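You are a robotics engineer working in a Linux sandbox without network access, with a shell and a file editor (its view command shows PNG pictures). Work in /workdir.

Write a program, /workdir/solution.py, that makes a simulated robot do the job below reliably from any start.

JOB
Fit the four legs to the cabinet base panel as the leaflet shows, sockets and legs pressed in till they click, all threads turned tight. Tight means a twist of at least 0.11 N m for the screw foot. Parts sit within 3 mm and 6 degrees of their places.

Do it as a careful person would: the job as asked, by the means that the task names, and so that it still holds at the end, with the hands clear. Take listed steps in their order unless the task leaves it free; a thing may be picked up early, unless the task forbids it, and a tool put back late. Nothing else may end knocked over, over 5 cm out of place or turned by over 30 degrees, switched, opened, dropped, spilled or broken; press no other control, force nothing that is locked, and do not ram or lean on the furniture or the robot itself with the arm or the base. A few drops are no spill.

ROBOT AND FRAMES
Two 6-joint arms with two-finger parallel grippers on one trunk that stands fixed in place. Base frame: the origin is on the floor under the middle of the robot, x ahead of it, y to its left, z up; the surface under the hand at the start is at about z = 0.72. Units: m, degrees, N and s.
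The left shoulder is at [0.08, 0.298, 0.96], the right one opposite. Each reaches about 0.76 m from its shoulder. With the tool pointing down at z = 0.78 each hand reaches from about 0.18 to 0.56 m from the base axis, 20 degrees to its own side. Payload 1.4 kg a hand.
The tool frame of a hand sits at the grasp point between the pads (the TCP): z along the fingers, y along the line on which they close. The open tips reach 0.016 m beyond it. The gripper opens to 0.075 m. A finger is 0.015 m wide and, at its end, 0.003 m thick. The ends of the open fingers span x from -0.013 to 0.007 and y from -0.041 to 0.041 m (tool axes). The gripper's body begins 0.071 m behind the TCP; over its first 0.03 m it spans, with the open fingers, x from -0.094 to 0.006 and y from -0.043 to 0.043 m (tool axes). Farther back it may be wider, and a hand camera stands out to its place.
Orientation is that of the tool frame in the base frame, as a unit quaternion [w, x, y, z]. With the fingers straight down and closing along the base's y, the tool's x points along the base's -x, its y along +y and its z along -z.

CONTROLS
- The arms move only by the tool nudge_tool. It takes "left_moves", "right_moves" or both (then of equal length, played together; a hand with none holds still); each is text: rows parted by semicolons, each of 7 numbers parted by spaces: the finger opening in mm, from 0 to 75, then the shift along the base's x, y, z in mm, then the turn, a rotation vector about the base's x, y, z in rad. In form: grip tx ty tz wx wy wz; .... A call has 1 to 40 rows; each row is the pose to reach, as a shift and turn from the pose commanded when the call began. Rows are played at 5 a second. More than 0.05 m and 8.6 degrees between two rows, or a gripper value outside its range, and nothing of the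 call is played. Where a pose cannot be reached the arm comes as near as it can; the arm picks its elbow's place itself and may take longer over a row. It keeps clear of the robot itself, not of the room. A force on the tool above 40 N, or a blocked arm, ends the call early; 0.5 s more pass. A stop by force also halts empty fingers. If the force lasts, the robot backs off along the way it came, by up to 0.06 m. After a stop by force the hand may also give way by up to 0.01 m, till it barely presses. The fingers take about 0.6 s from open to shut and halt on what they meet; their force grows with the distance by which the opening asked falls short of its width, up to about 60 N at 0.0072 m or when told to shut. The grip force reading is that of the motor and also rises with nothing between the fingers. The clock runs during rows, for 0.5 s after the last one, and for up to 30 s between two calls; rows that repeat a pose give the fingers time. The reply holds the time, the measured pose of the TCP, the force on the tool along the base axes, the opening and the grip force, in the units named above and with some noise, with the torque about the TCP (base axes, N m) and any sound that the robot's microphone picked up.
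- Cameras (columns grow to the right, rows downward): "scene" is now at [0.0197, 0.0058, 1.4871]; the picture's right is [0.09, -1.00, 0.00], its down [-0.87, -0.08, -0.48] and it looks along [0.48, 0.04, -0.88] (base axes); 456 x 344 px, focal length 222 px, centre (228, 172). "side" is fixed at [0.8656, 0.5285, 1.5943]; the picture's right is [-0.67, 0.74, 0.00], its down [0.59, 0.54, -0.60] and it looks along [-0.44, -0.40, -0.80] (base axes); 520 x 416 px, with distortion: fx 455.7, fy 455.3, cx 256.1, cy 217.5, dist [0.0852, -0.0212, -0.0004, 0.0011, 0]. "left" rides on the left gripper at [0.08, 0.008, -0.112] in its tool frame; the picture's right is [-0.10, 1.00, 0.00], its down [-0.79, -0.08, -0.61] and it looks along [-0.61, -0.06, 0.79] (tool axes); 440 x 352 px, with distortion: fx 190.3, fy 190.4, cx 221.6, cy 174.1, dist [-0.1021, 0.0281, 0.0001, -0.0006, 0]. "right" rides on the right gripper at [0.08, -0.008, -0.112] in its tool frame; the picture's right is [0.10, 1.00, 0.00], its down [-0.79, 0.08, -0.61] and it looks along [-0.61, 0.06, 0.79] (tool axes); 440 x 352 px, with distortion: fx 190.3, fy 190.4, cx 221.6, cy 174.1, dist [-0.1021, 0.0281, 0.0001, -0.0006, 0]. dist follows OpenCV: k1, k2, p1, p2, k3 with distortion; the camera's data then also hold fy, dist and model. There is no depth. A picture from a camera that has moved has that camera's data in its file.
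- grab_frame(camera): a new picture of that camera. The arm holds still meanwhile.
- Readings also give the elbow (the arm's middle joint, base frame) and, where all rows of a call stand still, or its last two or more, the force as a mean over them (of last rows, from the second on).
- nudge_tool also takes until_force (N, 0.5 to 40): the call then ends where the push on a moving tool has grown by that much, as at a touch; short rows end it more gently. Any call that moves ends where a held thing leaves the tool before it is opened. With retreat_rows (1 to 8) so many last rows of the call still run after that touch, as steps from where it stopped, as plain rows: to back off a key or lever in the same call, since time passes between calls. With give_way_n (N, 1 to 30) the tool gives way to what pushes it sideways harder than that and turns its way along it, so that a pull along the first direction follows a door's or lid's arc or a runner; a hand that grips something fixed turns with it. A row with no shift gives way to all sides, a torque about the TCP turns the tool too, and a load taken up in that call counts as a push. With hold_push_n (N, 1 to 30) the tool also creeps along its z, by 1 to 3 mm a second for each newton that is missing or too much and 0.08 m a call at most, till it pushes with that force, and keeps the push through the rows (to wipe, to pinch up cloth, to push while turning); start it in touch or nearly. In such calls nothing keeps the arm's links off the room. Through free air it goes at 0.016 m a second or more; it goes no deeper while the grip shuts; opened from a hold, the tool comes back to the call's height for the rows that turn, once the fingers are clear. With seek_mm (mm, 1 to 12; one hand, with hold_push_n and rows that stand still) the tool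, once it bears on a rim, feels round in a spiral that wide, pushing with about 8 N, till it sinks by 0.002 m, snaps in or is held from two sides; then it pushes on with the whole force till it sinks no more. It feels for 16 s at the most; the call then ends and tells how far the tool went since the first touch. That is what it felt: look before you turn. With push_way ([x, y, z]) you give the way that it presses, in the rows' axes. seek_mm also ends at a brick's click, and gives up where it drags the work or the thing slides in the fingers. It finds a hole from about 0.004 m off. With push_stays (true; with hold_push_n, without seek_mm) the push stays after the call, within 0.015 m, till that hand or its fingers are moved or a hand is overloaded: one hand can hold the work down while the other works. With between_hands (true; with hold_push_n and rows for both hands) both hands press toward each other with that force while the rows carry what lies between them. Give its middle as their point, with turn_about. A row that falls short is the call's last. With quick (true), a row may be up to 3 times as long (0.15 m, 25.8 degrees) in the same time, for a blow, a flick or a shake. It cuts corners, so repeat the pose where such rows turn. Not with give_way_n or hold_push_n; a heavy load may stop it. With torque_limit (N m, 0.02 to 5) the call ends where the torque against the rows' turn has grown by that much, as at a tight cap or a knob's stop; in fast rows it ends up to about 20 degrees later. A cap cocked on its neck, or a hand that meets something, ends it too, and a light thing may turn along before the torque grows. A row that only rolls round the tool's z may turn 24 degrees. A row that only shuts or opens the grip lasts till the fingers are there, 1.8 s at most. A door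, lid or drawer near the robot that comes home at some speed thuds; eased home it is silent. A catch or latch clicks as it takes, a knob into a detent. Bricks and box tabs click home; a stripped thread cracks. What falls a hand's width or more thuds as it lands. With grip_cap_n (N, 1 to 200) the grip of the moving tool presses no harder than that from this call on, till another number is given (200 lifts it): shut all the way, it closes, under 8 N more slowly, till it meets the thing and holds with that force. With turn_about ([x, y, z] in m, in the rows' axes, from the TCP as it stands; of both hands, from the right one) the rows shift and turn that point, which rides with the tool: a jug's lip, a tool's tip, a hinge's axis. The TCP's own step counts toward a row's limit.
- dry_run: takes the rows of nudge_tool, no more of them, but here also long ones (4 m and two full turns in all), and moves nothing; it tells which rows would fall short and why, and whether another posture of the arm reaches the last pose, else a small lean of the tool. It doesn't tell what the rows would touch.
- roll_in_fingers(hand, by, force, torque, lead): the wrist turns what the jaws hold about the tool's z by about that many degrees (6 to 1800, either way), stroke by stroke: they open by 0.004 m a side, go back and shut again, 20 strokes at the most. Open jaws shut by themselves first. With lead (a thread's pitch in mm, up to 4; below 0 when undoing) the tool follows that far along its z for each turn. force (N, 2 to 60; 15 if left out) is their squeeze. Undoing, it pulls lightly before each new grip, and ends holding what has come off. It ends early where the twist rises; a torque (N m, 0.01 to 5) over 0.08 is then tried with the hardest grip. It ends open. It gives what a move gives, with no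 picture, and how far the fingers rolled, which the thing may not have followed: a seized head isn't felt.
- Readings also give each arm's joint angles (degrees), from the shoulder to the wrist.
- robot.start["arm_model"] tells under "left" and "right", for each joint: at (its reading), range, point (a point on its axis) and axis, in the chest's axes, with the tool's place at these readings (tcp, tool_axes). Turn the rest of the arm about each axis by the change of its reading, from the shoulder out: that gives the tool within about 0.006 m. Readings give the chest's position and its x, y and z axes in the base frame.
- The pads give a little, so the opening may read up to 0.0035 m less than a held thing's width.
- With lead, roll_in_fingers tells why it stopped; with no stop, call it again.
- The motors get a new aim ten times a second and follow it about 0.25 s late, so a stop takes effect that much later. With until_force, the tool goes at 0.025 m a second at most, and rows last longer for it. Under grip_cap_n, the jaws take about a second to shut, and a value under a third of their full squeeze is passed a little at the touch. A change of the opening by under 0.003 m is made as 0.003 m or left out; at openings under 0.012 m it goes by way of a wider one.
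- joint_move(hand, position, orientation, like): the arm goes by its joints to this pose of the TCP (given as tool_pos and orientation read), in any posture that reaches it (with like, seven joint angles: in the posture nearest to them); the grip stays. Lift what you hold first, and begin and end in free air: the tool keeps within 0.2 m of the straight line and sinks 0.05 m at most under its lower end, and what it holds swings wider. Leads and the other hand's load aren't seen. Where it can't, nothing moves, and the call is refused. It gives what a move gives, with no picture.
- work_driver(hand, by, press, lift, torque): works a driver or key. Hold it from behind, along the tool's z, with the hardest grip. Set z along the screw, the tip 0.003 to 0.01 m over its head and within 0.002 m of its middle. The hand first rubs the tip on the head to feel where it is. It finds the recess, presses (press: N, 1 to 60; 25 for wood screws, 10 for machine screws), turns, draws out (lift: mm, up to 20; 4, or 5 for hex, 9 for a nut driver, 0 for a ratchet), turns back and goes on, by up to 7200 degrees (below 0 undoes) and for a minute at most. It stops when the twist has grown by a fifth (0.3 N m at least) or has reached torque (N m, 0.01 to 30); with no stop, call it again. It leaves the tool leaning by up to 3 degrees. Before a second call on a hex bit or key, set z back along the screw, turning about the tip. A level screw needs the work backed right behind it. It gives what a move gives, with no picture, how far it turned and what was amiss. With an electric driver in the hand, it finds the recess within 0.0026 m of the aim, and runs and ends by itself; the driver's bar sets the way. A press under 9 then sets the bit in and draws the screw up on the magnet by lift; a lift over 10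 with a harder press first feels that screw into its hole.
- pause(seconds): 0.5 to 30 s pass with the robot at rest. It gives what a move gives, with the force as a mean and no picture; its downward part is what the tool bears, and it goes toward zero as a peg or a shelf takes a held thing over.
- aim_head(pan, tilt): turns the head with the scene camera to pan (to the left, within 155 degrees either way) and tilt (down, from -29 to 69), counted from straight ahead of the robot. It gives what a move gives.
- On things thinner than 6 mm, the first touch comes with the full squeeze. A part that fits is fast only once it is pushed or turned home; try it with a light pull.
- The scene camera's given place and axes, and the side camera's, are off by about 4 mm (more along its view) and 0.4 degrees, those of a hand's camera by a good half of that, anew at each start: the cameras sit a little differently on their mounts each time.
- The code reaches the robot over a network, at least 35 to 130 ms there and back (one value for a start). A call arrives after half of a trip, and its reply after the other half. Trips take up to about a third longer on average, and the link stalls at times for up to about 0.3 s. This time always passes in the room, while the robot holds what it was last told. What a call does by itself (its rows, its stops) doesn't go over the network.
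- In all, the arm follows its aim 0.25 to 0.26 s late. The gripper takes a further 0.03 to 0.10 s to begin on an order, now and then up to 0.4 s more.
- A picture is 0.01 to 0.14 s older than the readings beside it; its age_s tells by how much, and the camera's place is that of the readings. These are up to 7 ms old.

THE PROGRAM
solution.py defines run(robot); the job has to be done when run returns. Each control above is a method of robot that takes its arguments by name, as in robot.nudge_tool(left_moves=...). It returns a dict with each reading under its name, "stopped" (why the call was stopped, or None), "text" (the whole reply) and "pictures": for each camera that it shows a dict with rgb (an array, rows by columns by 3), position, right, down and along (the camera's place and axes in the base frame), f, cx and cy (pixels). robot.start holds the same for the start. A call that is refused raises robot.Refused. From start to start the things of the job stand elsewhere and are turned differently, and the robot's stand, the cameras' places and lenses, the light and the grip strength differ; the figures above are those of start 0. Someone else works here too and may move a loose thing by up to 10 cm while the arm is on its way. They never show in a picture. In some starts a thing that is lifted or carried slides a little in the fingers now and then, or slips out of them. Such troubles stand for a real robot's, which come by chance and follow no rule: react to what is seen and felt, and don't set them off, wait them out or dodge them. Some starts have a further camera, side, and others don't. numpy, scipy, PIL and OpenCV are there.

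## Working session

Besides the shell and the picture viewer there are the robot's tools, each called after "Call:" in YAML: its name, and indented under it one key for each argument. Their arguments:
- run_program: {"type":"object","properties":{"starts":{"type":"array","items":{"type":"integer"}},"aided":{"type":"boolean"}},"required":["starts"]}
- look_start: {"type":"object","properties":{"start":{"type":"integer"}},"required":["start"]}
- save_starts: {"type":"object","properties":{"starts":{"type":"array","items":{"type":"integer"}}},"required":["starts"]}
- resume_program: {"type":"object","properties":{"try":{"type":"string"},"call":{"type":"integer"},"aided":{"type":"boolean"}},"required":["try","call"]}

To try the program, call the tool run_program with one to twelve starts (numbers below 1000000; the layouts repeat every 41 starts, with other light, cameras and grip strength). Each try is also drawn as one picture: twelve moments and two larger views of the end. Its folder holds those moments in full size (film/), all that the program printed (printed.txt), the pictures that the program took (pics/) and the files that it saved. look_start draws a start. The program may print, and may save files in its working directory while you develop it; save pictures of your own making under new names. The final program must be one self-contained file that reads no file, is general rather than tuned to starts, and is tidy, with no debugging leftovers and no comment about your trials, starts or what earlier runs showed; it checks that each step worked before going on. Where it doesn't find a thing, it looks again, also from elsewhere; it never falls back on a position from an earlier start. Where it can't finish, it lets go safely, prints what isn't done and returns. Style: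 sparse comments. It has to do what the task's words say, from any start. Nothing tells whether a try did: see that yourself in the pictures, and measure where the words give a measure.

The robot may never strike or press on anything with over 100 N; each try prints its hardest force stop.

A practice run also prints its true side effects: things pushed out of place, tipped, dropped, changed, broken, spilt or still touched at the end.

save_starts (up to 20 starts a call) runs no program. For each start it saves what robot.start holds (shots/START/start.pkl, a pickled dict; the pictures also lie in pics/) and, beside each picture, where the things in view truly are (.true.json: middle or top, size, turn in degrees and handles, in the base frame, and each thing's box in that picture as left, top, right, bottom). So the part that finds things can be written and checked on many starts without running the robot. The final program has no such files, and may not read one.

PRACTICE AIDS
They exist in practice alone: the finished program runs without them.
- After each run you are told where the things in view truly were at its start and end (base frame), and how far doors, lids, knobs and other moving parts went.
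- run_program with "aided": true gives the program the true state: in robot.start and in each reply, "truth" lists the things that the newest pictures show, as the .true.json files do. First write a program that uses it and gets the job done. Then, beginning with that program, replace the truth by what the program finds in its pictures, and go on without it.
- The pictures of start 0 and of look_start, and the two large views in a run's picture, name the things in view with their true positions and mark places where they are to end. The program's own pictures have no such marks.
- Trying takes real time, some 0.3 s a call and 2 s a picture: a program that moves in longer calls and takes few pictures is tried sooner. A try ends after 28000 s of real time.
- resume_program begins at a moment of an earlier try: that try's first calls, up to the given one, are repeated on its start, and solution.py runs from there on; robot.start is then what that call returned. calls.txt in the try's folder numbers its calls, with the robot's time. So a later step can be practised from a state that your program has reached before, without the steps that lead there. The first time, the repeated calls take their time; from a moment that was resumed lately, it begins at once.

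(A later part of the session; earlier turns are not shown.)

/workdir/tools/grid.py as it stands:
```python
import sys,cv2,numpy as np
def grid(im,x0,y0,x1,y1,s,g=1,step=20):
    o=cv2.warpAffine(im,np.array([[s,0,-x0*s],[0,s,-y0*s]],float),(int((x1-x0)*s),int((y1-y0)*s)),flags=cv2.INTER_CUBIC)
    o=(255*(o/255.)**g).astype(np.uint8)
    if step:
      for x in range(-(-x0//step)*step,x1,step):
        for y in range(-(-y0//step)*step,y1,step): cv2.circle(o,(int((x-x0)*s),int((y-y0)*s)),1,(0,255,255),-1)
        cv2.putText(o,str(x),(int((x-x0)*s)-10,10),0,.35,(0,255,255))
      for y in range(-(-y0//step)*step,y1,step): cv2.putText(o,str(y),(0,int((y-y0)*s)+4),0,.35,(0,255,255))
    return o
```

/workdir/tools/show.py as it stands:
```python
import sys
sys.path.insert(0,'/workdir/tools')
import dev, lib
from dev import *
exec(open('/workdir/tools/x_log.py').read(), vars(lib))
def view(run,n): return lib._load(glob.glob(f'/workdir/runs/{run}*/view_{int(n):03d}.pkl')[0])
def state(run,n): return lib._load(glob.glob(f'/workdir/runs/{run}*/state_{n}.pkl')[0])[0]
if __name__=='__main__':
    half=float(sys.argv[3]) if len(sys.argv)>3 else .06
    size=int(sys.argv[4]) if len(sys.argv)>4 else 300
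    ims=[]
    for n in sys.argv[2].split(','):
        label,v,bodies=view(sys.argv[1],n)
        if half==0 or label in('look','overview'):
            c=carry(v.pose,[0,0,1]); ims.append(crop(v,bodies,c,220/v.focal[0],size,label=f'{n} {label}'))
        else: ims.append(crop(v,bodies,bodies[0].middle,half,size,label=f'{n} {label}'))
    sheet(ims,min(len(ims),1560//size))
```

```bash
cd /workdir; ls runs | tail -5; grep -v "in hand\|confirm\|look " runs/016_start33/dev.txt | cut -c1-230 | head -150
```

```text
013_start0
014_start0
015_start0
016_start23
016_start33
0 0s -- state 0 real 0
4 7s overview 0:0.97/251 1:0.92/166 2:0.78/166 missing ['socket', 'leg', 'foot']
8 18s places 1 lff 0:0.90/170 1:0.93/139 2:0.84/84
13 29s places 2 llsff 0:0.92/160 1:0.95/107 2:0.82/136
17 36s inspect [0.415, -0.133, 0.743] socket[0.417, -0.14, 0.747]/34 0.80 TRUE[-0.2  0.   0.1] tilt 34 est 34.1
22 52s inspect [0.387, 0.309, 0.743] socket[0.396, 0.305, 0.739]/0 0.79 TRUE[-0.9  1.   0.9] tilt 0 est 0.0
26 65s inspect [0.613, 0.21, 0.743] socket[0.621, 0.209, 0.742]/39 0.60 TRUE[0.1 0.7 0.8] tilt 39 est 38.5
32 82s inspect [0.27, 0.367, 0.743] leg[0.299, 0.365, 0.737]/90 0.79 TRUE[-1.1  0.6 -0.9] tilt 90 est 89.8
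32 82s -- state 32 real 95
32 82s PLAN left socket[0.621, 0.209, 0.742]/39 -> None socket[0.26, -0.005, 0.754]/88 cost 3.01 pitch 75 tool tilts [40, 13] cpu 9.0
46 112s   push 2  [-0.   0.6  3.4] -> [ 0.2  0.7 -3.6 -0.1  0.2  0. ] F [-1.1  0.2  1.5]
53 127s inspect [0.26, -0.005, 0.742] socket[0.253, 0.004, 0.744]/97 0.75 TRUE[-0.9  0.1 -1.7] tilt 97 est 97.3
53 127s -- state 53 real 154
53 127s PLAN left socket[0.396, 0.305, 0.739]/0 -> 2 socket[0.605, 0.125, 0.748]/0 cost 1.36 pitch 30 tool tilts [30, 30] cpu 4.4
70 164s   push 4  [ 0.5 -0.1 14. ] -> [ 1.7 -0.1 -1.4  0.2 -0.2  0. ] F [-9.7  3.9  5.6]
71 166s   ! {'hold_push_n': 18, 'push_way': [0, 0, -1]} None snap [-8.8, 3.1, 19.8]
71 166s   push 18  [ 1.7 -0.1 -1.4] -> [ 1.  -0.1 -4.8  0.2 -0.1  0.2] F [-8.8  3.1 19.8]
72 168s   push 1  [ 1.  -0.1 -4.8] -> [ 1.9 -0.2 -2.2  0.1 -0.3  0.1] F [-4.4  2.   4.9]
74 171s -- state 74 real 204
74 171s PLAN right socket[0.58, -0.265, 0.756]/0 -> 0 socket[0.601, -0.135, 0.748]/0 cost 1.04 pitch 25 tool tilts [25, 25] cpu 3.2
94 202s   push 4  [ 0.4 -0.4 13.5] -> [ 0.  -1.1 -0.2 -0.2 -0.1 -0.1] F [-8.4 -2.8  6.7]
95 205s   ! {'hold_push_n': 18, 'push_way': [0, 0, -1]} None snap [-6.4, -2.4, 19.0]
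95 205s   push 18  [ 0.  -1.1 -0.2] -> [-0.9 -1.  -3.9 -0.3  0.2 -0. ] F [-6.4 -2.4 19. ]
96 207s   push 1  [-0.9 -1.  -3.9] -> [-0.1 -0.9 -0.5 -0.2 -0.1 -0.2] F [-9.5 -2.8  6. ]
98 210s -- state 98 real 257
98 210s PLAN left socket[0.253, 0.004, 0.744]/97 -> 3 socket[0.483, 0.127, 0.748]/0 cost 2.92 pitch 55 tool tilts [42, 55] cpu 1.9
101 220s SETBACK Setback('the socket is not where it was seen')
101 220s -- state 101 real 267
103 224s overview 0:0.93/330 1:0.94/159 2:0.91/153 missing ['socket']
107 233s inspect [0.281, -0.071, 0.742] socket[0.293, -0.075, 0.743]/98 0.76 TRUE[-0.7  0.5 -0.5] tilt 97 est 97.8
107 233s -- state 107 real 285
107 233s PLAN left socket[0.293, -0.075, 0.743]/98 -> 3 socket[0.481, 0.127, 0.747]/0 cost 3.05 pitch 55 tool tilts [43, 55] cpu 2.0
127 271s   push 4  [ 0.7  0.  13.5] -> [ 4.8 -0.4 -0.1 -0.1 -1.6  0.4] F [ 0.1 -0.8 -1.5]
128 273s   push 18  [ 4.8 -0.4 -0.1] -> [13.9 -1.9 -3.1 -0.2 -4.6  0.6] F [-13.    2.9  18.9]
129 275s   ! {'hold_push_n': 30, 'push_way': [0, 0, -1]} stopped in row 5 (left hand): the force on the tool passed its limit at 45 N (the readings are from after the  snap [-0.9, -0.3, 13.3]
129 275s   push 30  [13.9 -1.9 -3.1] -> [24.4 -5.2 -2.9 -0.4 -8.3  0.5] F [-0.9 -0.3 13.3]
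130 277s   push 1  [24.4 -5.2 -2.9] -> [25.  -5.5 -1.4 -0.5 -8.3  0.4] F [ 3.9 -2.8 -5.2]
132 279s -- state 132 real 350
132 279s PLAN right socket[0.417, -0.14, 0.746]/34 -> 1 socket[0.478, -0.133, 0.748]/0 cost 0.31 pitch -20 tool tilts [15, 20] cpu 0.8
135 288s SETBACK Setback('the socket is not where it was seen')
135 288s -- state 135 real 358
137 292s overview 0:0.90/377 1:0.94/159 2:0.90/153 missing ['socket']
141 304s inspect [0.426, -0.147, 0.743] socket[0.424, -0.148, 0.747]/35 0.75 TRUE[ 0.4 -0.9 -0.6] tilt 36 est 35.3
141 304s -- state 141 real 381
141 304s PLAN right socket[0.424, -0.148, 0.747]/35 -> 1 socket[0.491, -0.138, 0.748]/0 cost 0.31 pitch -20 tool tilts [15, 20] cpu 0.7
158 331s   push 4  [ 0.4  1.1 13. ] -> [ 0.2  2.3 -0.3  1.1  0.3 -0.2] F [-2.8 -0.3  6.8]
159 333s   push 18  [ 0.2  2.3 -0.3] -> [-0.2  3.  -3.1  2.7  1.1 -0.5] F [-1.1 -6.5 18.3]
160 336s   ! {'hold_push_n': 30, 'push_way': [0, 0, -1]} None snap [-0.3, -14.0, 28.9]
160 336s   push 30  [-0.2  3.  -3.1] -> [-3.2  3.5 -8.1  4.5  2.  -0.1] F [ -0.3 -14.   28.9]
161 338s   push 1  [-3.2  3.5 -8.1] -> [ 0.4  2.7 -1.9  2.4  0.5 -0.3] F [ 3.2 -4.3  4.4]
163 341s -- state 163 real 431
163 341s PLAN left leg[0.299, 0.365, 0.737]/90 -> 2 leg[0.627, 0.116, 0.786]/0 cost 2.09 pitch 55 tool tilts [35, 55] cpu 3.3
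185 376s   push 4  [ 0.2 -0.3 25.9] -> [ 0.9 -0.9 -1.1 -0.5 -0.1 -0.1] F [-5.7  2.8  6.4]
186 378s   push 18  [ 0.9 -0.9 -1.1] -> [ 9.5 -5.2 -5.2 -2.9 -3.2 -1. ] F [-6.9  4.  16.1]
187 381s   ! {'hold_push_n': 30, 'push_way': [0, 0, -1]} None snap [-8.3, 8.3, 26.0]
187 381s   push 30  [ 9.5 -5.2 -5.2] -> [ 19.8 -14.8 -10.9  -7.6  -6.1  -2.5] F [-8.3  8.3 26. ]
188 383s   push 1  [ 19.8 -14.8 -10.9] -> [ 18.  -13.4  -6.6  -5.8  -5.3  -0.5] F [ 5.2 -0.6  5.6]
190 386s -- state 190 real 502
190 386s PLAN right leg[0.573, -0.441, 0.768]/0 -> 0 leg[0.616, -0.145, 0.786]/0 cost 0.89 pitch 30 tool tilts [30, 30] cpu 2.5
210 416s   push 4  [ 1.5 -0.6 27.8] -> [ 2.2 -1.1 -0.7  0.1 -0.3 -0.1] F [5.9 1.8 7.1]
211 419s   push 18  [ 2.2 -1.1 -0.7] -> [ 2.  -0.8 -4.5  0.  -0.6 -0.2] F [-5.7 -0.8 19.9]
212 421s   ! {'hold_push_n': 30, 'push_way': [0, 0, -1]} None snap [-9.1, -1.9, 28.5]
212 421s   push 30  [ 2.  -0.8 -4.5] -> [  1.   -1.4 -10.1  -0.1  -0.6  -0. ] F [-9.1 -1.9 28.5]
213 423s   push 1  [  1.   -1.4 -10.1] -> [ 2.6 -1.1 -2.   0.1 -0.9 -0.1] F [-9.6 -1.9  5. ]
215 427s -- state 215 real 565
215 427s PLAN left leg[0.565, 0.427, 0.768]/0 -> 3 leg[0.524, 0.111, 0.786]/0 cost 0.39 pitch 20 tool tilts [20, 20] cpu 1.2
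232 454s   push 4  [ 0.1 -0.  25.9] -> [ 0.7 -0.2 -1.5  0.  -0.1 -0.2] F [ 4.2 -1.1  5.6]
233 456s   ! {'hold_push_n': 18, 'push_way': [0, 0, -1]} None snap [2.1, 0.6, 18.3]
233 456s   push 18  [ 0.7 -0.2 -1.5] -> [ 0.6 -0.4 -4.8 -0.2 -0.3 -0.2] F [ 2.1  0.6 18.3]
234 459s   push 1  [ 0.6 -0.4 -4.8] -> [ 1.  -1.1 -3.  -0.3 -0.3 -0.1] F [-1.2  1.9  4. ]
236 461s -- state 236 real 615
236 461s PLAN right leg[0.493, -0.437, 0.768]/0 -> 1 leg[0.502, -0.149, 0.786]/0 cost 0.04 pitch 0 tool tilts [0, 0] cpu 0.5
255 493s   push 4  [-0.2  0.1 24.8] -> [ 0.6 -0.8 -0.5 -0.3 -0.4 -0.1] F [5.1 2.1 6. ]
256 495s   ! {'hold_push_n': 18, 'push_way': [0, 0, -1]} None snap [-0.6, 1.8, 19.7]
256 495s   push 18  [ 0.6 -0.8 -0.5] -> [-0.2 -2.6 -4.2 -1.  -0.7 -0.3] F [-0.6  1.8 19.7]
257 497s   push 1  [-0.2 -2.6 -4.2] -> [ 0.7 -2.3 -1.8 -1.  -0.6 -0.3] F [-6.4 -2.9  0.9]
259 500s -- state 259 real 671
259 500s PLAN left foot[0.563, 0.34, 0.744]/0 -> 2 foot[0.648, 0.1, 0.834]/0 cost 2.57 pitch 45 tool tilts [45, 45] cpu 2.9
279 531s   push 4  [-0.3 -0.2 13.9] -> [-0.4 -0.2 -2.8  0.1 -0.3  0.1] F [ 0.9 -0.5  6.8]
281 534s -- state 281 real 715
281 534s STROKE left [ 50. 360.  85.]
284 539s   ! {'until_force': 12} stopped in row 9 (left hand): the force on the tool changed by as much as was asked; the commanded pose now li None [-1.0, -0.1, 0.3]
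293 549s   twist 83 by 83.5 False M [-0.01  0.04  0.  ] F [-0.5  1.4  0.2] w 45.8 panel [577.5 -27.1  85. ] [(0.844, -43.0, 2)]
303 564s   twist 168 by 84.7 False M [0.11 0.05 0.08] F [ 8.4 -1.   1.9] w 46.0 panel [573.2 -26.4  86.1] [(0.833, -129.0, 0)]
311 577s   twist 252 by 84.1 False M [-0.05 -0.08  0.07] F [-12.7   1.5  -0.6] w 46.4 panel [573.1 -24.6  85.9] [(0.832, 146.0, 0)]
319 589s   twist 336 by 83.8 False M [0.04 0.31 0.07] F [ 6.1 -0.3  0.4] w 46.6 panel [573.2 -24.6  85.8] [(0.832, 64.0, 0)]
327 602s   twist 420 by 84.1 False M [0.07 0.15 0.14] F [ 9.5 -0.5  1.1] w 46.2 panel [573.4 -24.3  85.7] [(0.831, -19.0, 0)]
334 613s   twist 504 by 84.2 False M [0.1  0.08 0.13] F [-4.2  1.   1. ] w 45.5 panel [574.5 -24.6  85.6] [(0.83, -103.0, 0)]
342 625s   twist 589 by 84.4 False M [0.16 0.   0.05] F [ 8.5 -0.6  2.6] w 46.2 panel [574.7 -24.5  85.5] [(0.83, 171.0, 0)]
350 638s   twist 673 by 84.3 False M [0.17 0.05 0.08] F [10.4 -0.6  1.7] w 46.4 panel [574.9 -24.6  85.4] [(0.829, 86.0, 0)]
358 652s   twist 757 by 84.3 False M [0.13 0.12 0.08] F [11.5 -0.3  1.8] w 46.9 panel [574.8 -24.5  85.4] [(0.828, 3.0, 0)]
366 666s   twist 841 by 83.9 False M [ 0.02 -0.05  0.1 ] F [-6.8  1.1  0.3] w 46.2 panel [574.  -23.9  85.3] [(0.827, -79.0, 0)]
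373 678s   twist 925 by 83.9 False M [0.05 0.18 0.06] F [-3.2  0.2  0. ] w 45.5 panel [574.5 -24.1  85.4] [(0.827, -163.0, 0)]
381 691s   twist 1010 by 84.4 False M [0.11 0.16 0.05] F [10.7 -1.2  1.7] w 46.2 panel [574.5 -24.1  85.3] [(0.826, 112.0, 0)]
388 707s   ! {'torque_limit': 0.2} stopped in row 24 (left hand): the torque grew by the amount asked; the commanded pose is now the measured one None [5.6, 0.1, 1.5]
388 707s   twist 1092 by 82.4 True M [ 0.1   0.02 -0.08] F [5.6 0.1 1.5] w 46.6 panel [574.9 -24.3  85.4] [(0.825, 30.0, 0)]
396 717s   ! {'torque_limit': 0.2} stopped in row 3 (left hand): the torque grew by the amount asked; the commanded pose is now the measured one None [-2.8, 1.2, -0.6]
396 717s   twist 1093 by 1.1 True M [-0.01 -0.08 -0.04] F [-2.8  1.2 -0.6] w 46.4 panel [574.6 -24.   85.4] [(0.825, 32.0, 0)]
397 718s   ! {'torque_limit': 0.1} stopped in row 3 (left hand): the torque grew by the amount asked; the commanded pose is now the measured one None [-3.8, 1.4, -0.9]
397 718s   twist 1094 by 0.7 True M [ 0.06 -0.12 -0.06] F [-3.8  1.4 -0.9] w 46.4 panel [574.6 -24.   85.4] [(0.825, 31.0, 0)]
399 719s   thread left -95
400 721s -- state 400 real 944
400 721s PLAN right foot[0.577, -0.353, 0.745]/0 -> 0 foot[0.627, -0.157, 0.835]/0 cost 1.69 pitch 30 tool tilts [30, 30] cpu 2.1
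421 752s   push 4  [ 0.2 -0.3 14.2] -> [-0.4  0.3 -1.8  0.1  0.1 -0.2] F [0.7 0.  5.1]
423 755s -- state 423 real 987
423 755s STROKE right [ 45. 310. 120.]
435 773s   twist 120 by 119.7 False M [ 0.05 -0.03  0.03] F [-7.2 -4.   0.4] w 46.0 panel [576.7 -21.6  85.6] [(0.833, 6.0, 0)]
442 786s   twist 239 by 119.4 False M [-0.04  0.13  0.07] F [-6.4 -4.2  1. ] w 46.0 panel [576.4 -22.3  85.4] [(0.832, -114.0, 0)]
450 801s   twist 358 by 119.2 False M [ 0.12 -0.11  0.02] F [-9.1 -4.7 -0.4] w 46.4 panel [576.2 -22.2  85.4] [(0.831, 127.0, 0)]
458 817s   twist 478 by 119.6 False M [-0.1   0.13  0.06] F [-5.8 -3.  -0.6] w 46.0 panel [576.1 -22.7  85.3] [(0.83, 7.0, 0)]
466 832s   twist 597 by 119.5 False M [0.05 0.08 0.08] F [7.7 5.  2.1] w 46.2 panel [576.2 -22.4  85.3] [(0.829, -113.0, 0)]
472 844s   twist 717 by 119.3 False M [0.05 0.11 0.09] F [-0.9 -0.8  0.4] w 46.2 panel [576.1 -22.7  85.3] [(0.828, 128.0, 0)]
480 859s   twist 836 by 119.4 False M [ 0.06 -0.03  0.03] F [-6.2 -2.6 -0.1] w 46.4 panel [576.1 -22.5  85.4] [(0.827, 8.0, 0)]
487 874s   twist 955 by 119.4 False M [0.02 0.06 0.09] F [6.8 3.3 1.3] w 46.2 panel [575.9 -22.6  85.4] [(0.826, -111.0, 0)]
494 891s   twist 1075 by 119.2 False M [ 0.09 -0.12  0.23] F [-6.3 -4.5  0.1] w 46.2 panel [576.  -22.4  85.3] [(0.825, 130.0, 0)]
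500 901s   ! {'torque_limit': 0.2} stopped in row 3 (right hand): the torque grew by the amount asked; the commanded pose is now the measured one None [-11.1, -0.2, 0.5]
500 901s   twist 1079 by 4.4 True M [ 0.1  -0.17 -0.17] F [-11.1  -0.2   0.5] w 46.6 panel [575.8 -22.6  85.3] [(0.825, 128.0, 0)]
501 902s   ! {'torque_limit': 0.1} stopped in row 4 (right hand): the torque grew by the amount asked; the commanded pose is now the measured one None [-9.1, 0.3, -0.8]
501 902s   twist 1080 by 1.0 True M [ 0.08 -0.09 -0.12] F [-9.1  0.3 -0.8] w 46.6 panel [575.8 -22.6  85.3] [(0.825, 127.0, 0)]
503 903s   thread left -80
504 905s -- state 504 real 1166
504 905s PLAN left foot[0.485, 0.341, 0.745]/0 -> 3 foot[0.524, 0.113, 0.835]/0 cost 0.90 pitch 20 tool tilts [20, 20] cpu 1.2
522 934s   push 4  [-0.1 -0.5 13.7] -> [-0.8  0.2 -1.6 -0.1 -0.  -0.1] F [1.2 0.4 8. ]
524 936s -- state 524 real 1202
524 936s STROKE left [ 15. 170. 155.]
527 942s   ! {'until_force': 12} stopped in row 6 (left hand): the force on the tool changed by as much as was asked; the commanded pose now li None [1.6, -0.4, -1.1]
535 954s   twist 155 by 155.0 False M [0.04 0.02 0.02] F [-12.2   2.9  -2.3] w 45.5 panel [576.3 -22.7  85.5] [(0.833, 96.0, 0)]
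541 968s   twist 310 by 154.6 False M [0.01 0.22 0.04] F [-3.3  1.4 -0.4] w 46.0 panel [575.2 -24.   86.2] [(0.832, -57.0, 0)]
548 983s   twist 465 by 155.0 False M [ 0.05 -0.04  0.08] F [-10.7   3.5   0.3] w 46.6 panel [574.4 -24.2  86.2] [(0.831, 149.0, 0)]
554 997s   twist 619 by 154.7 False M [0.09 0.06 0.05] F [11.2 -3.2  0.5] w 46.9 panel [574.6 -24.   86.2] [(0.829, -5.0, 0)]
562 1012s   twist 774 by 154.4 False M [0.13 0.28 0.01] F [-8.1  4.9 -0.6] w 46.6 panel [574.4 -24.2  86.2] [(0.828, -160.0, 0)]
569 1027s   twist 928 by 154.4 False M [0.12 0.18 0.07] F [-7.9  3.2  0.8] w 46.4 panel [574.1 -24.   86.2] [(0.827, 46.0, 0)]
578 1049s   twist 1084 by 155.7 False M [ 0.01 -0.11  0.24] F [10.5 -2.9 -0.4] w 46.0 panel [574.  -24.2  86.2] [(0.825, -110.0, 0)]
586 1061s   ! {'torque_limit': 0.2} stopped in row 3 (left hand): the torque grew by the amount asked; the commanded pose is now the measured one None [2.5, -1.6, -0.8]
586 1061s   twist 1088 by 4.3 True M [ 0.1   0.06 -0.04] F [ 2.5 -1.6 -0.8] w 45.5 panel [574.1 -24.3  86.2] [(0.825, -113.0, 0)]
587 1062s   ! {'torque_limit': 0.1} stopped in row 3 (left hand): the torque grew by the amount asked; the commanded pose is now the measured one None [2.2, 0.3, 0.6]
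587 1062s   twist 1089 by 0.4 True M [0.05 0.1  0.  ] F [2.2 0.3 0.6] w 45.5 panel [574.1 -24.3  86.2] [(0.825, -113.0, 0)]
589 1063s   thread left -25
590 1065s -- state 590 real 1356
590 1065s PLAN right foot[0.498, -0.35, 0.745]/0 -> 1 foot[0.504, -0.149, 0.835]/0 cost 0.50 pitch 0 tool tilts [0, 0] cpu 0.4
608 1091s   push 4  [-1.  -0.3 13. ] -> [ 0.1 -0.4 -0.6 -0.2 -0.1 -0.3] F [4.8 1.9 5.3]
610 1094s -- state 610 real 1384
610 1094s STROKE right [  0. 180. 160.]
619 1108s   twist 160 by 159.9 False M [ 0.02 -0.02  0.04] F [4.8 1.7 0.2] w 46.6 panel [573.2 -23.5  86. ] [(0.833, 87.0, 0)]
627 1124s   twist 320 by 159.8 False M [-0.06  0.31  0.  ] F [4.8 0.5 0.9] w 46.0 panel [572.3 -22.9  86.1] [(0.832, -74.0, 0)]
633 1138s   twist 479 by 159.4 False M [-0.12  0.02  0.04] F [4.6 1.1 2.9] w 46.2 panel [571.9 -22.7  86.2] [(0.83, 127.0, 0)]
641 1153s   twist 639 by 160.1 False M [-0.12  0.22  0.04] F [ 6.1  2.1 -0.4] w 46.6 panel [571.9 -22.5  86.2] [(0.829, -33.0, 0)]
648 1168s   twist 799 by 159.9 False M [ 0.04 -0.06  0.05] F [ 3.   0.3 -3.7] w 45.8 panel [571.7 -22.5  86.2] [(0.828, 167.0, 0)]
654 1182s   twist 959 by 159.8 False M [0.01 0.05 0.07] F [ 4.2  0.3 -0.1] w 46.2 panel [571.5 -22.3  86.2] [(0.826, 8.0, 0)]
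660 1200s   ! {'torque_limit': 0.2} stopped in row 33 (right hand): the torque grew by the amount asked; the commanded pose is now the measured on None [-6.3, 0.1, -0.1]
```

```bash
cd /workdir; grep -v "in hand\|confirm\|look " runs/016_start23/dev.txt | cut -c1-200 | head -90; cat tools/dev.py | head -80
```

```text
0 0s -- state 0 real 0
4 7s overview 0:0.96/251 1:0.83/166 2:0.81/166 missing ['socket', 'leg', 'foot']
8 19s places 1 llsf 0:0.97/149 1:0.80/131
13 30s places 2 lsf 0:0.96/82 2:0.86/127
18 44s inspect [0.331, 0.204, 0.741] socket[0.323, 0.2, 0.738]/0 0.76 TRUE[-2.4 -0.4  0. ] tilt 0 est 0.0
23 60s inspect [0.377, -0.257, 0.741] socket[0.38, -0.257, 0.746]/36 0.82 TRUE[ 1.5 -1.2  0.1] tilt 36 est 35.9
27 75s inspect [0.566, -0.461, 0.741] foot[0.567, -0.467, 0.737]/55 0.66 TRUE[ 4.2 -0.1 -0.9] tilt 56 est 55.3
32 90s inspect [0.569, 0.242, 0.741] foot[0.562, 0.237, 0.738]/55 0.58 TRUE[-1.   0.2 -1.2] tilt 56 est 55.0
37 103s inspect [0.426, -0.608, 0.741] None None
42 115s inspect [0.347, 0.341, 0.741] None None
47 126s inspect [0.332, -0.254, 0.741] None None
52 140s inspect [0.273, 0.197, 0.741] None None
57 152s inspect [0.614, -0.32, 0.741] None None
62 165s inspect [0.355, 0.237, 0.741] None None
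64 170s overview 0:0.98/240 1:0.97/135 2:0.90/142 missing ['leg']
68 179s inspect [0.346, 0.338, 0.742] None None
76 197s inspect [0.433, -0.61, 0.742] None None
81 211s inspect [0.274, 0.194, 0.742] None None
86 222s inspect [0.336, -0.257, 0.742] None None
93 238s inspect [0.355, 0.25, 0.742] leg[0.367, 0.238, 0.738]/90 0.47 TRUE[49.7 98.1 29.1] tilt 0 est 90.4
93 238s -- state 93 real 232
93 238s PLAN left socket[0.501, 0.161, 0.756]/0 -> 2 socket[0.54, 0.045, 0.747]/0 cost 0.60 pitch 20 tool tilts [20, 20] cpu 6.4
110 268s   push 4  [ 0.7 -1.3 15. ] -> [ 1.7 -0.6 -0.8  0.1 -0.2 -0.1] F [ 4.8 -1.9  7. ]
111 270s   ! {'hold_push_n': 18, 'push_way': [0, 0, -1]} None snap [-4.1, 2.8, 18.7]
111 270s   push 18  [ 1.7 -0.6 -0.8] -> [ 0.4 -1.  -4.7 -0.1  0.1  0.1] F [-4.1  2.8 18.7]
112 272s   push 1  [ 0.4 -1.  -4.7] -> [ 1.2 -1.1 -1.5 -0.2 -0.2 -0. ] F [ 3.5 -1.1  5.2]
114 275s -- state 114 real 284
114 275s PLAN right socket[0.502, -0.352, 0.756]/0 -> 0 socket[0.557, -0.215, 0.747]/0 cost 0.16 pitch 0 tool tilts [0, 0] cpu 4.3
136 311s   push 4  [ 1.2 -0.6 14.6] -> [ 0.5 -0.7  8.8  0.2  0.1 -0.1] F [3.1 0.2 7. ]
137 312s   push 9  [ 0.5 -0.7  8.8] -> [ 0.2  0.   7.6  0.5  0.1 -0.1] F [-6.  -0.6  9.6]
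144 321s   push 4  [ 1.2 -2.2 14.1] -> [ 0.8 -2.2 -0.3  0.1  0.2  0.1] F [-0.3 -0.4  4.5]
145 324s   ! {'hold_push_n': 18, 'push_way': [0, 0, -1]} None snap [-3.1, -1.3, 19.9]
145 324s   push 18  [ 0.8 -2.2 -0.3] -> [-0.1 -1.2 -4.2  0.5  0.5  0.1] F [-3.1 -1.3 19.9]
146 326s   push 1  [-0.1 -1.2 -4.2] -> [ 0.3 -1.3 -1.2  0.5  0.2  0.1] F [-0.7 -0.4  4.3]
148 329s -- state 148 real 359
148 329s PLAN left socket[0.323, 0.2, 0.739]/0 -> 3 socket[0.416, 0.037, 0.747]/0 cost 0.00 pitch 0 tool tilts [0, 0] cpu 2.1
170 362s   push 4  [ 0.9 -0.  12.9] -> [ 1.  -1.  -0.9 -0.  -0.2  0.1] F [-1.8  1.5  6.9]
171 364s   ! {'hold_push_n': 18, 'push_way': [0, 0, -1]} None snap [-0.9, -2.3, 19.3]
171 364s   push 18  [ 1.  -1.  -0.9] -> [ 1.3  0.2 -3.9  0.3 -0.3  0.3] F [-0.9 -2.3 19.3]
172 367s   push 1  [ 1.3  0.2 -3.9] -> [ 1.8 -0.  -1.5  0.1 -0.5  0.3] F [-3.7  2.5  4.2]
174 369s -- state 174 real 412
174 369s PLAN right socket[0.38, -0.257, 0.747]/36 -> 1 socket[0.434, -0.223, 0.747]/0 cost 0.34 pitch -15 tool tilts [22, 15] cpu 0.7
195 400s   push 4  [-0.3 -0.2 13.6] -> [-1.  -0.7 -0.5 -0.7 -0.1  0.2] F [-2.5 -0.2  5.3]
196 403s   ! {'hold_push_n': 18, 'push_way': [0, 0, -1]} None snap [1.4, 4.6, 19.6]
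196 403s   push 18  [-1.  -0.7 -0.5] -> [-0.8 -0.8 -3.6 -1.3  0.1  0.4] F [ 1.4  4.6 19.6]
197 405s   push 1  [-0.8 -0.8 -3.6] -> [-0.9 -0.9 -1.4 -1.1  0.   0.4] F [4.8 4.6 4.4]
199 408s -- state 199 real 456
199 408s PLAN left leg[0.5, 0.336, 0.767]/0 -> 2 leg[0.541, 0.045, 0.786]/0 cost 0.56 pitch 20 tool tilts [20, 20] cpu 5.1
217 441s   push 4  [ 1.2 -0.6 27.4] -> [ 1.6 -0.9 -1.7 -0.2 -0.5 -0. ] F [ 2.6 -2.1  4.6]
218 444s   ! {'hold_push_n': 18, 'push_way': [0, 0, -1]} None snap [0.9, 0.0, 19.9]
218 444s   push 18  [ 1.6 -0.9 -1.7] -> [ 1.  -1.2 -6.  -0.1 -0.3 -0. ] F [ 0.9  0.  19.9]
219 446s   push 1  [ 1.  -1.2 -6. ] -> [ 1.4 -1.5 -3.  -0.1 -0.3  0.1] F [-4.9  3.2  3.3]
221 448s -- state 221 real 512
221 448s PLAN left leg[0.42, 0.336, 0.768]/0 -> 3 leg[0.417, 0.037, 0.786]/0 cost 0.02 pitch 0 tool tilts [0, 0] cpu 6.4
240 485s   push 4  [ 0.  -0.1 24.6] -> [ 0.8 -0.7 -0.5 -0.3 -0.2 -0. ] F [0.2 0.9 1.2]
241 488s   ! {'hold_push_n': 18, 'push_way': [0, 0, -1]} None snap [0.8, -2.7, 17.8]
241 488s   push 18  [ 0.8 -0.7 -0.5] -> [ 0.6  0.  -5.5  0.1 -0.6 -0.1] F [ 0.8 -2.7 17.8]
242 490s   push 1  [ 0.6  0.  -5.5] -> [ 1.4 -0.1 -3.6 -0.1 -0.5 -0.1] F [-5.   2.8  4.9]
244 493s -- state 244 real 574
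244 493s PLAN right leg[0.424, -0.528, 0.768]/0 -> 1 leg[0.434, -0.224, 0.786]/0 cost 0.00 pitch 0 tool tilts [0, 0] cpu 4.4
262 528s   push 4  [ 0.6  0.5 26.5] -> [ 0.9 -0.6  1.3  0.1 -0.4 -0.1] F [0.3 0.  0.8]
263 531s   ! {'hold_push_n': 18, 'push_way': [0, 0, -1]} None snap [0.7, -1.0, 18.8]
263 531s   push 18  [ 0.9 -0.6  1.3] -> [ 0.8 -0.6 -3.3  0.2 -0.2 -0.1] F [ 0.7 -1.  18.8]
264 533s   push 1  [ 0.8 -0.6 -3.3] -> [ 1.  -0.8 -1.7  0.2 -0.4 -0.2] F [ 0.8 -0.7  4.5]
266 536s -- state 266 real 636
266 536s PLAN left foot[0.42, 0.248, 0.744]/0 -> None foot[0.26, 0.04, 0.737]/0 cost 0.23 pitch 0 tool tilts [0, 0] cpu 4.6
286 571s   push 2  [-0.1  1.3  2.7] -> [-0.4  0.3 -0.9  0.  -0.1 -0. ] F [0.1 0.4 0.9]
292 580s inspect [0.26, 0.04, 0.742] foot[0.259, 0.041, 0.736]/0 0.91 TRUE[-2.  -1.4  0.6] tilt 0 est 0.0
292 580s -- state 292 real 686
292 580s SETBACK Setback('no leg can be brought to its place')
292 580s -- state 292 real 689
294 587s overview 0:0.85/472 1:0.98/166 2:0.94/166 missing ['leg']
300 601s inspect [0.442, -0.609, 0.742] None None
307 619s inspect [0.325, 0.034, 0.742] None None
311 625s inspect [0.221, 0.038, 0.742] None None
315 633s inspect [0.355, 0.317, 0.742] None None
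321 647s inspect [0.352, 0.2, 0.742] None None
328 665s inspect [0.714, -0.342, 0.742] leg[0.693, -0.32, 0.769]/152 0.51 TRUE[-259.1   96.3   16.7] tilt 0 est 152.0
328 665s -- state 328 real 772
328 665s SETBACK Setback('no leg can be brought to its place')
328 665s -- state 328 real 774
331 674s overview 0:0.85/472 1:0.98/166 2:0.93/166 missing ['leg']
335 682s inspect [0.442, -0.61, 0.742] None None
340 697s inspect [0.325, 0.034, 0.742] None None
344 704s inspect [0.221, 0.038, 0.742] None None
348 712s inspect [0.354, 0.321, 0.742] None None
354 723s inspect [0.351, 0.196, 0.742] None None
360 738s inspect [0.714, -0.342, 0.742] None None
364 746s inspect [0.615, -0.326, 0.742] None None
366 751s overview 0:0.85/471 1:0.98/166 2:0.94/166 missing ['leg']
import sys,pickle,json,glob,time
sys.path.insert(0,'/workdir'); sys.path.insert(0,'/workdir/tools')
from lib import *
from grid import grid
np.set_printoptions(suppress=True,precision=2,linewidth=200)
def truth(s):
    things={}
    for f in glob.glob(f'/workdir/shots/{s%41}/pics/*.true.json'):
        for t in json.load(open(f))['things']: things[(t['name'],tuple(t['centre']))]=t
    return list(things.values())
def start(s): return pickle.load(open(f'/workdir/shots/{s}/start.pkl','rb'))
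def crop(view,bodies,centre,half,size=300,g=.7,others=[],label=''):
    u,v=view.pixels(centre); half=half*view.focal[0]/np.linalg.norm(centre-view.eye); s=size/(2*half)
    im=cv2.warpAffine(view.rgb[...,::-1]*(0.6+0.4*view.free[...,None]),np.array([[s,0,-(u-half)*s],[0,s,-(v-half)*s]]),(size,size),flags=cv2.INTER_CUBIC)
    im=(255*(np.clip(im,0,255)/255)**g).astype(np.uint8)
    for b in bodies:
        e=view.visible(b.edges(view.eye),others)
        for q,st in zip(view.pixels(e[0]),e[3]):
            cv2.circle(im,tuple(np.round((q-[u-half,v-half])*s*4).astype(int).tolist()),4,(0,255,0) if st[0]>0 else (0,0,255) if st[0]<0 else (255,255,0),-1,shift=2)
    cv2.putText(im,label,(2,12),0,.42,(0,255,255))
    return im
def sheet(ims,cols,f='/workdir/v/a.png'):
    h,w=ims[0].shape[:2]; rows=-(-len(ims)//cols); M=np.zeros((rows*h,cols*w,3),np.uint8)
    for k,i in enumerate(ims): M[k//cols*h:k//cols*h+h,k%cols*w:k%cols*w+w]=i
    cv2.imwrite(f,M)
def unpack(d):
    v=View.__new__(View); v.__dict__.update(d); v.rgb=v.rgb.astype(np.float32); v.grey=v.rgb.mean(2); v.tones=np.dstack([v.grey,v.rgb[...,0]-v.rgb[...,2]]); return v
def load(f):
    D=pickle.load(open(f,'rb')); cal=Calibration(.72); cal.__dict__.update(D['cal']); D['cal']=cal
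    D['scene']=unpack(D['scene']); D['boards']=[unpack(v) for v in D['boards']]; D['looks']=[(t,unpack(a),unpack(b)) for t,a,b in D['looks']]; return D
KIND={'leg socket':SOCKET,'cabinet leg':LEG,'screw foot':FOOT}
def rots(shape):
    R=leaning(ball_of_axes(12*RAD,(60 if shape is SOCKET else 180)*RAD))
    return (R[:,None]@turn(np.outer(np.arange(0,180,15)*RAD,UP))).reshape(-1,3,3) if shape is SOCKET else R
```

```bash
cd /workdir; python3 tools/show.py 016_start23 64,40,42,66,68,93 0 500; ls runs/016_start23 | tr '\n' ' ' | cut -c1-600
```

```text
calls.txt dev.txt film film.png log.pkl pics printed.txt solution.py state_0.pkl state_114.pkl state_148.pkl state_174.pkl state_199.pkl state_221.pkl state_244.pkl state_266.pkl state_292.pkl state_328.pkl state_508.pkl state_545.pkl state_561.pkl state_93.pkl view_004.pkl view_006.pkl view_008.pkl view_011.pkl view_013.pkl view_016.pkl view_018.pkl view_021.pkl view_023.pkl view_025.pkl view_027.pkl view_030.pkl view_032.pkl view_035.pkl view_037.pkl view_040.pkl view_042.pkl view_045.pkl view_047.pkl view_050.pkl view_052.pkl view_055.pkl view_057.pkl view_060.pkl view_062.pkl view_064.pkl 
```

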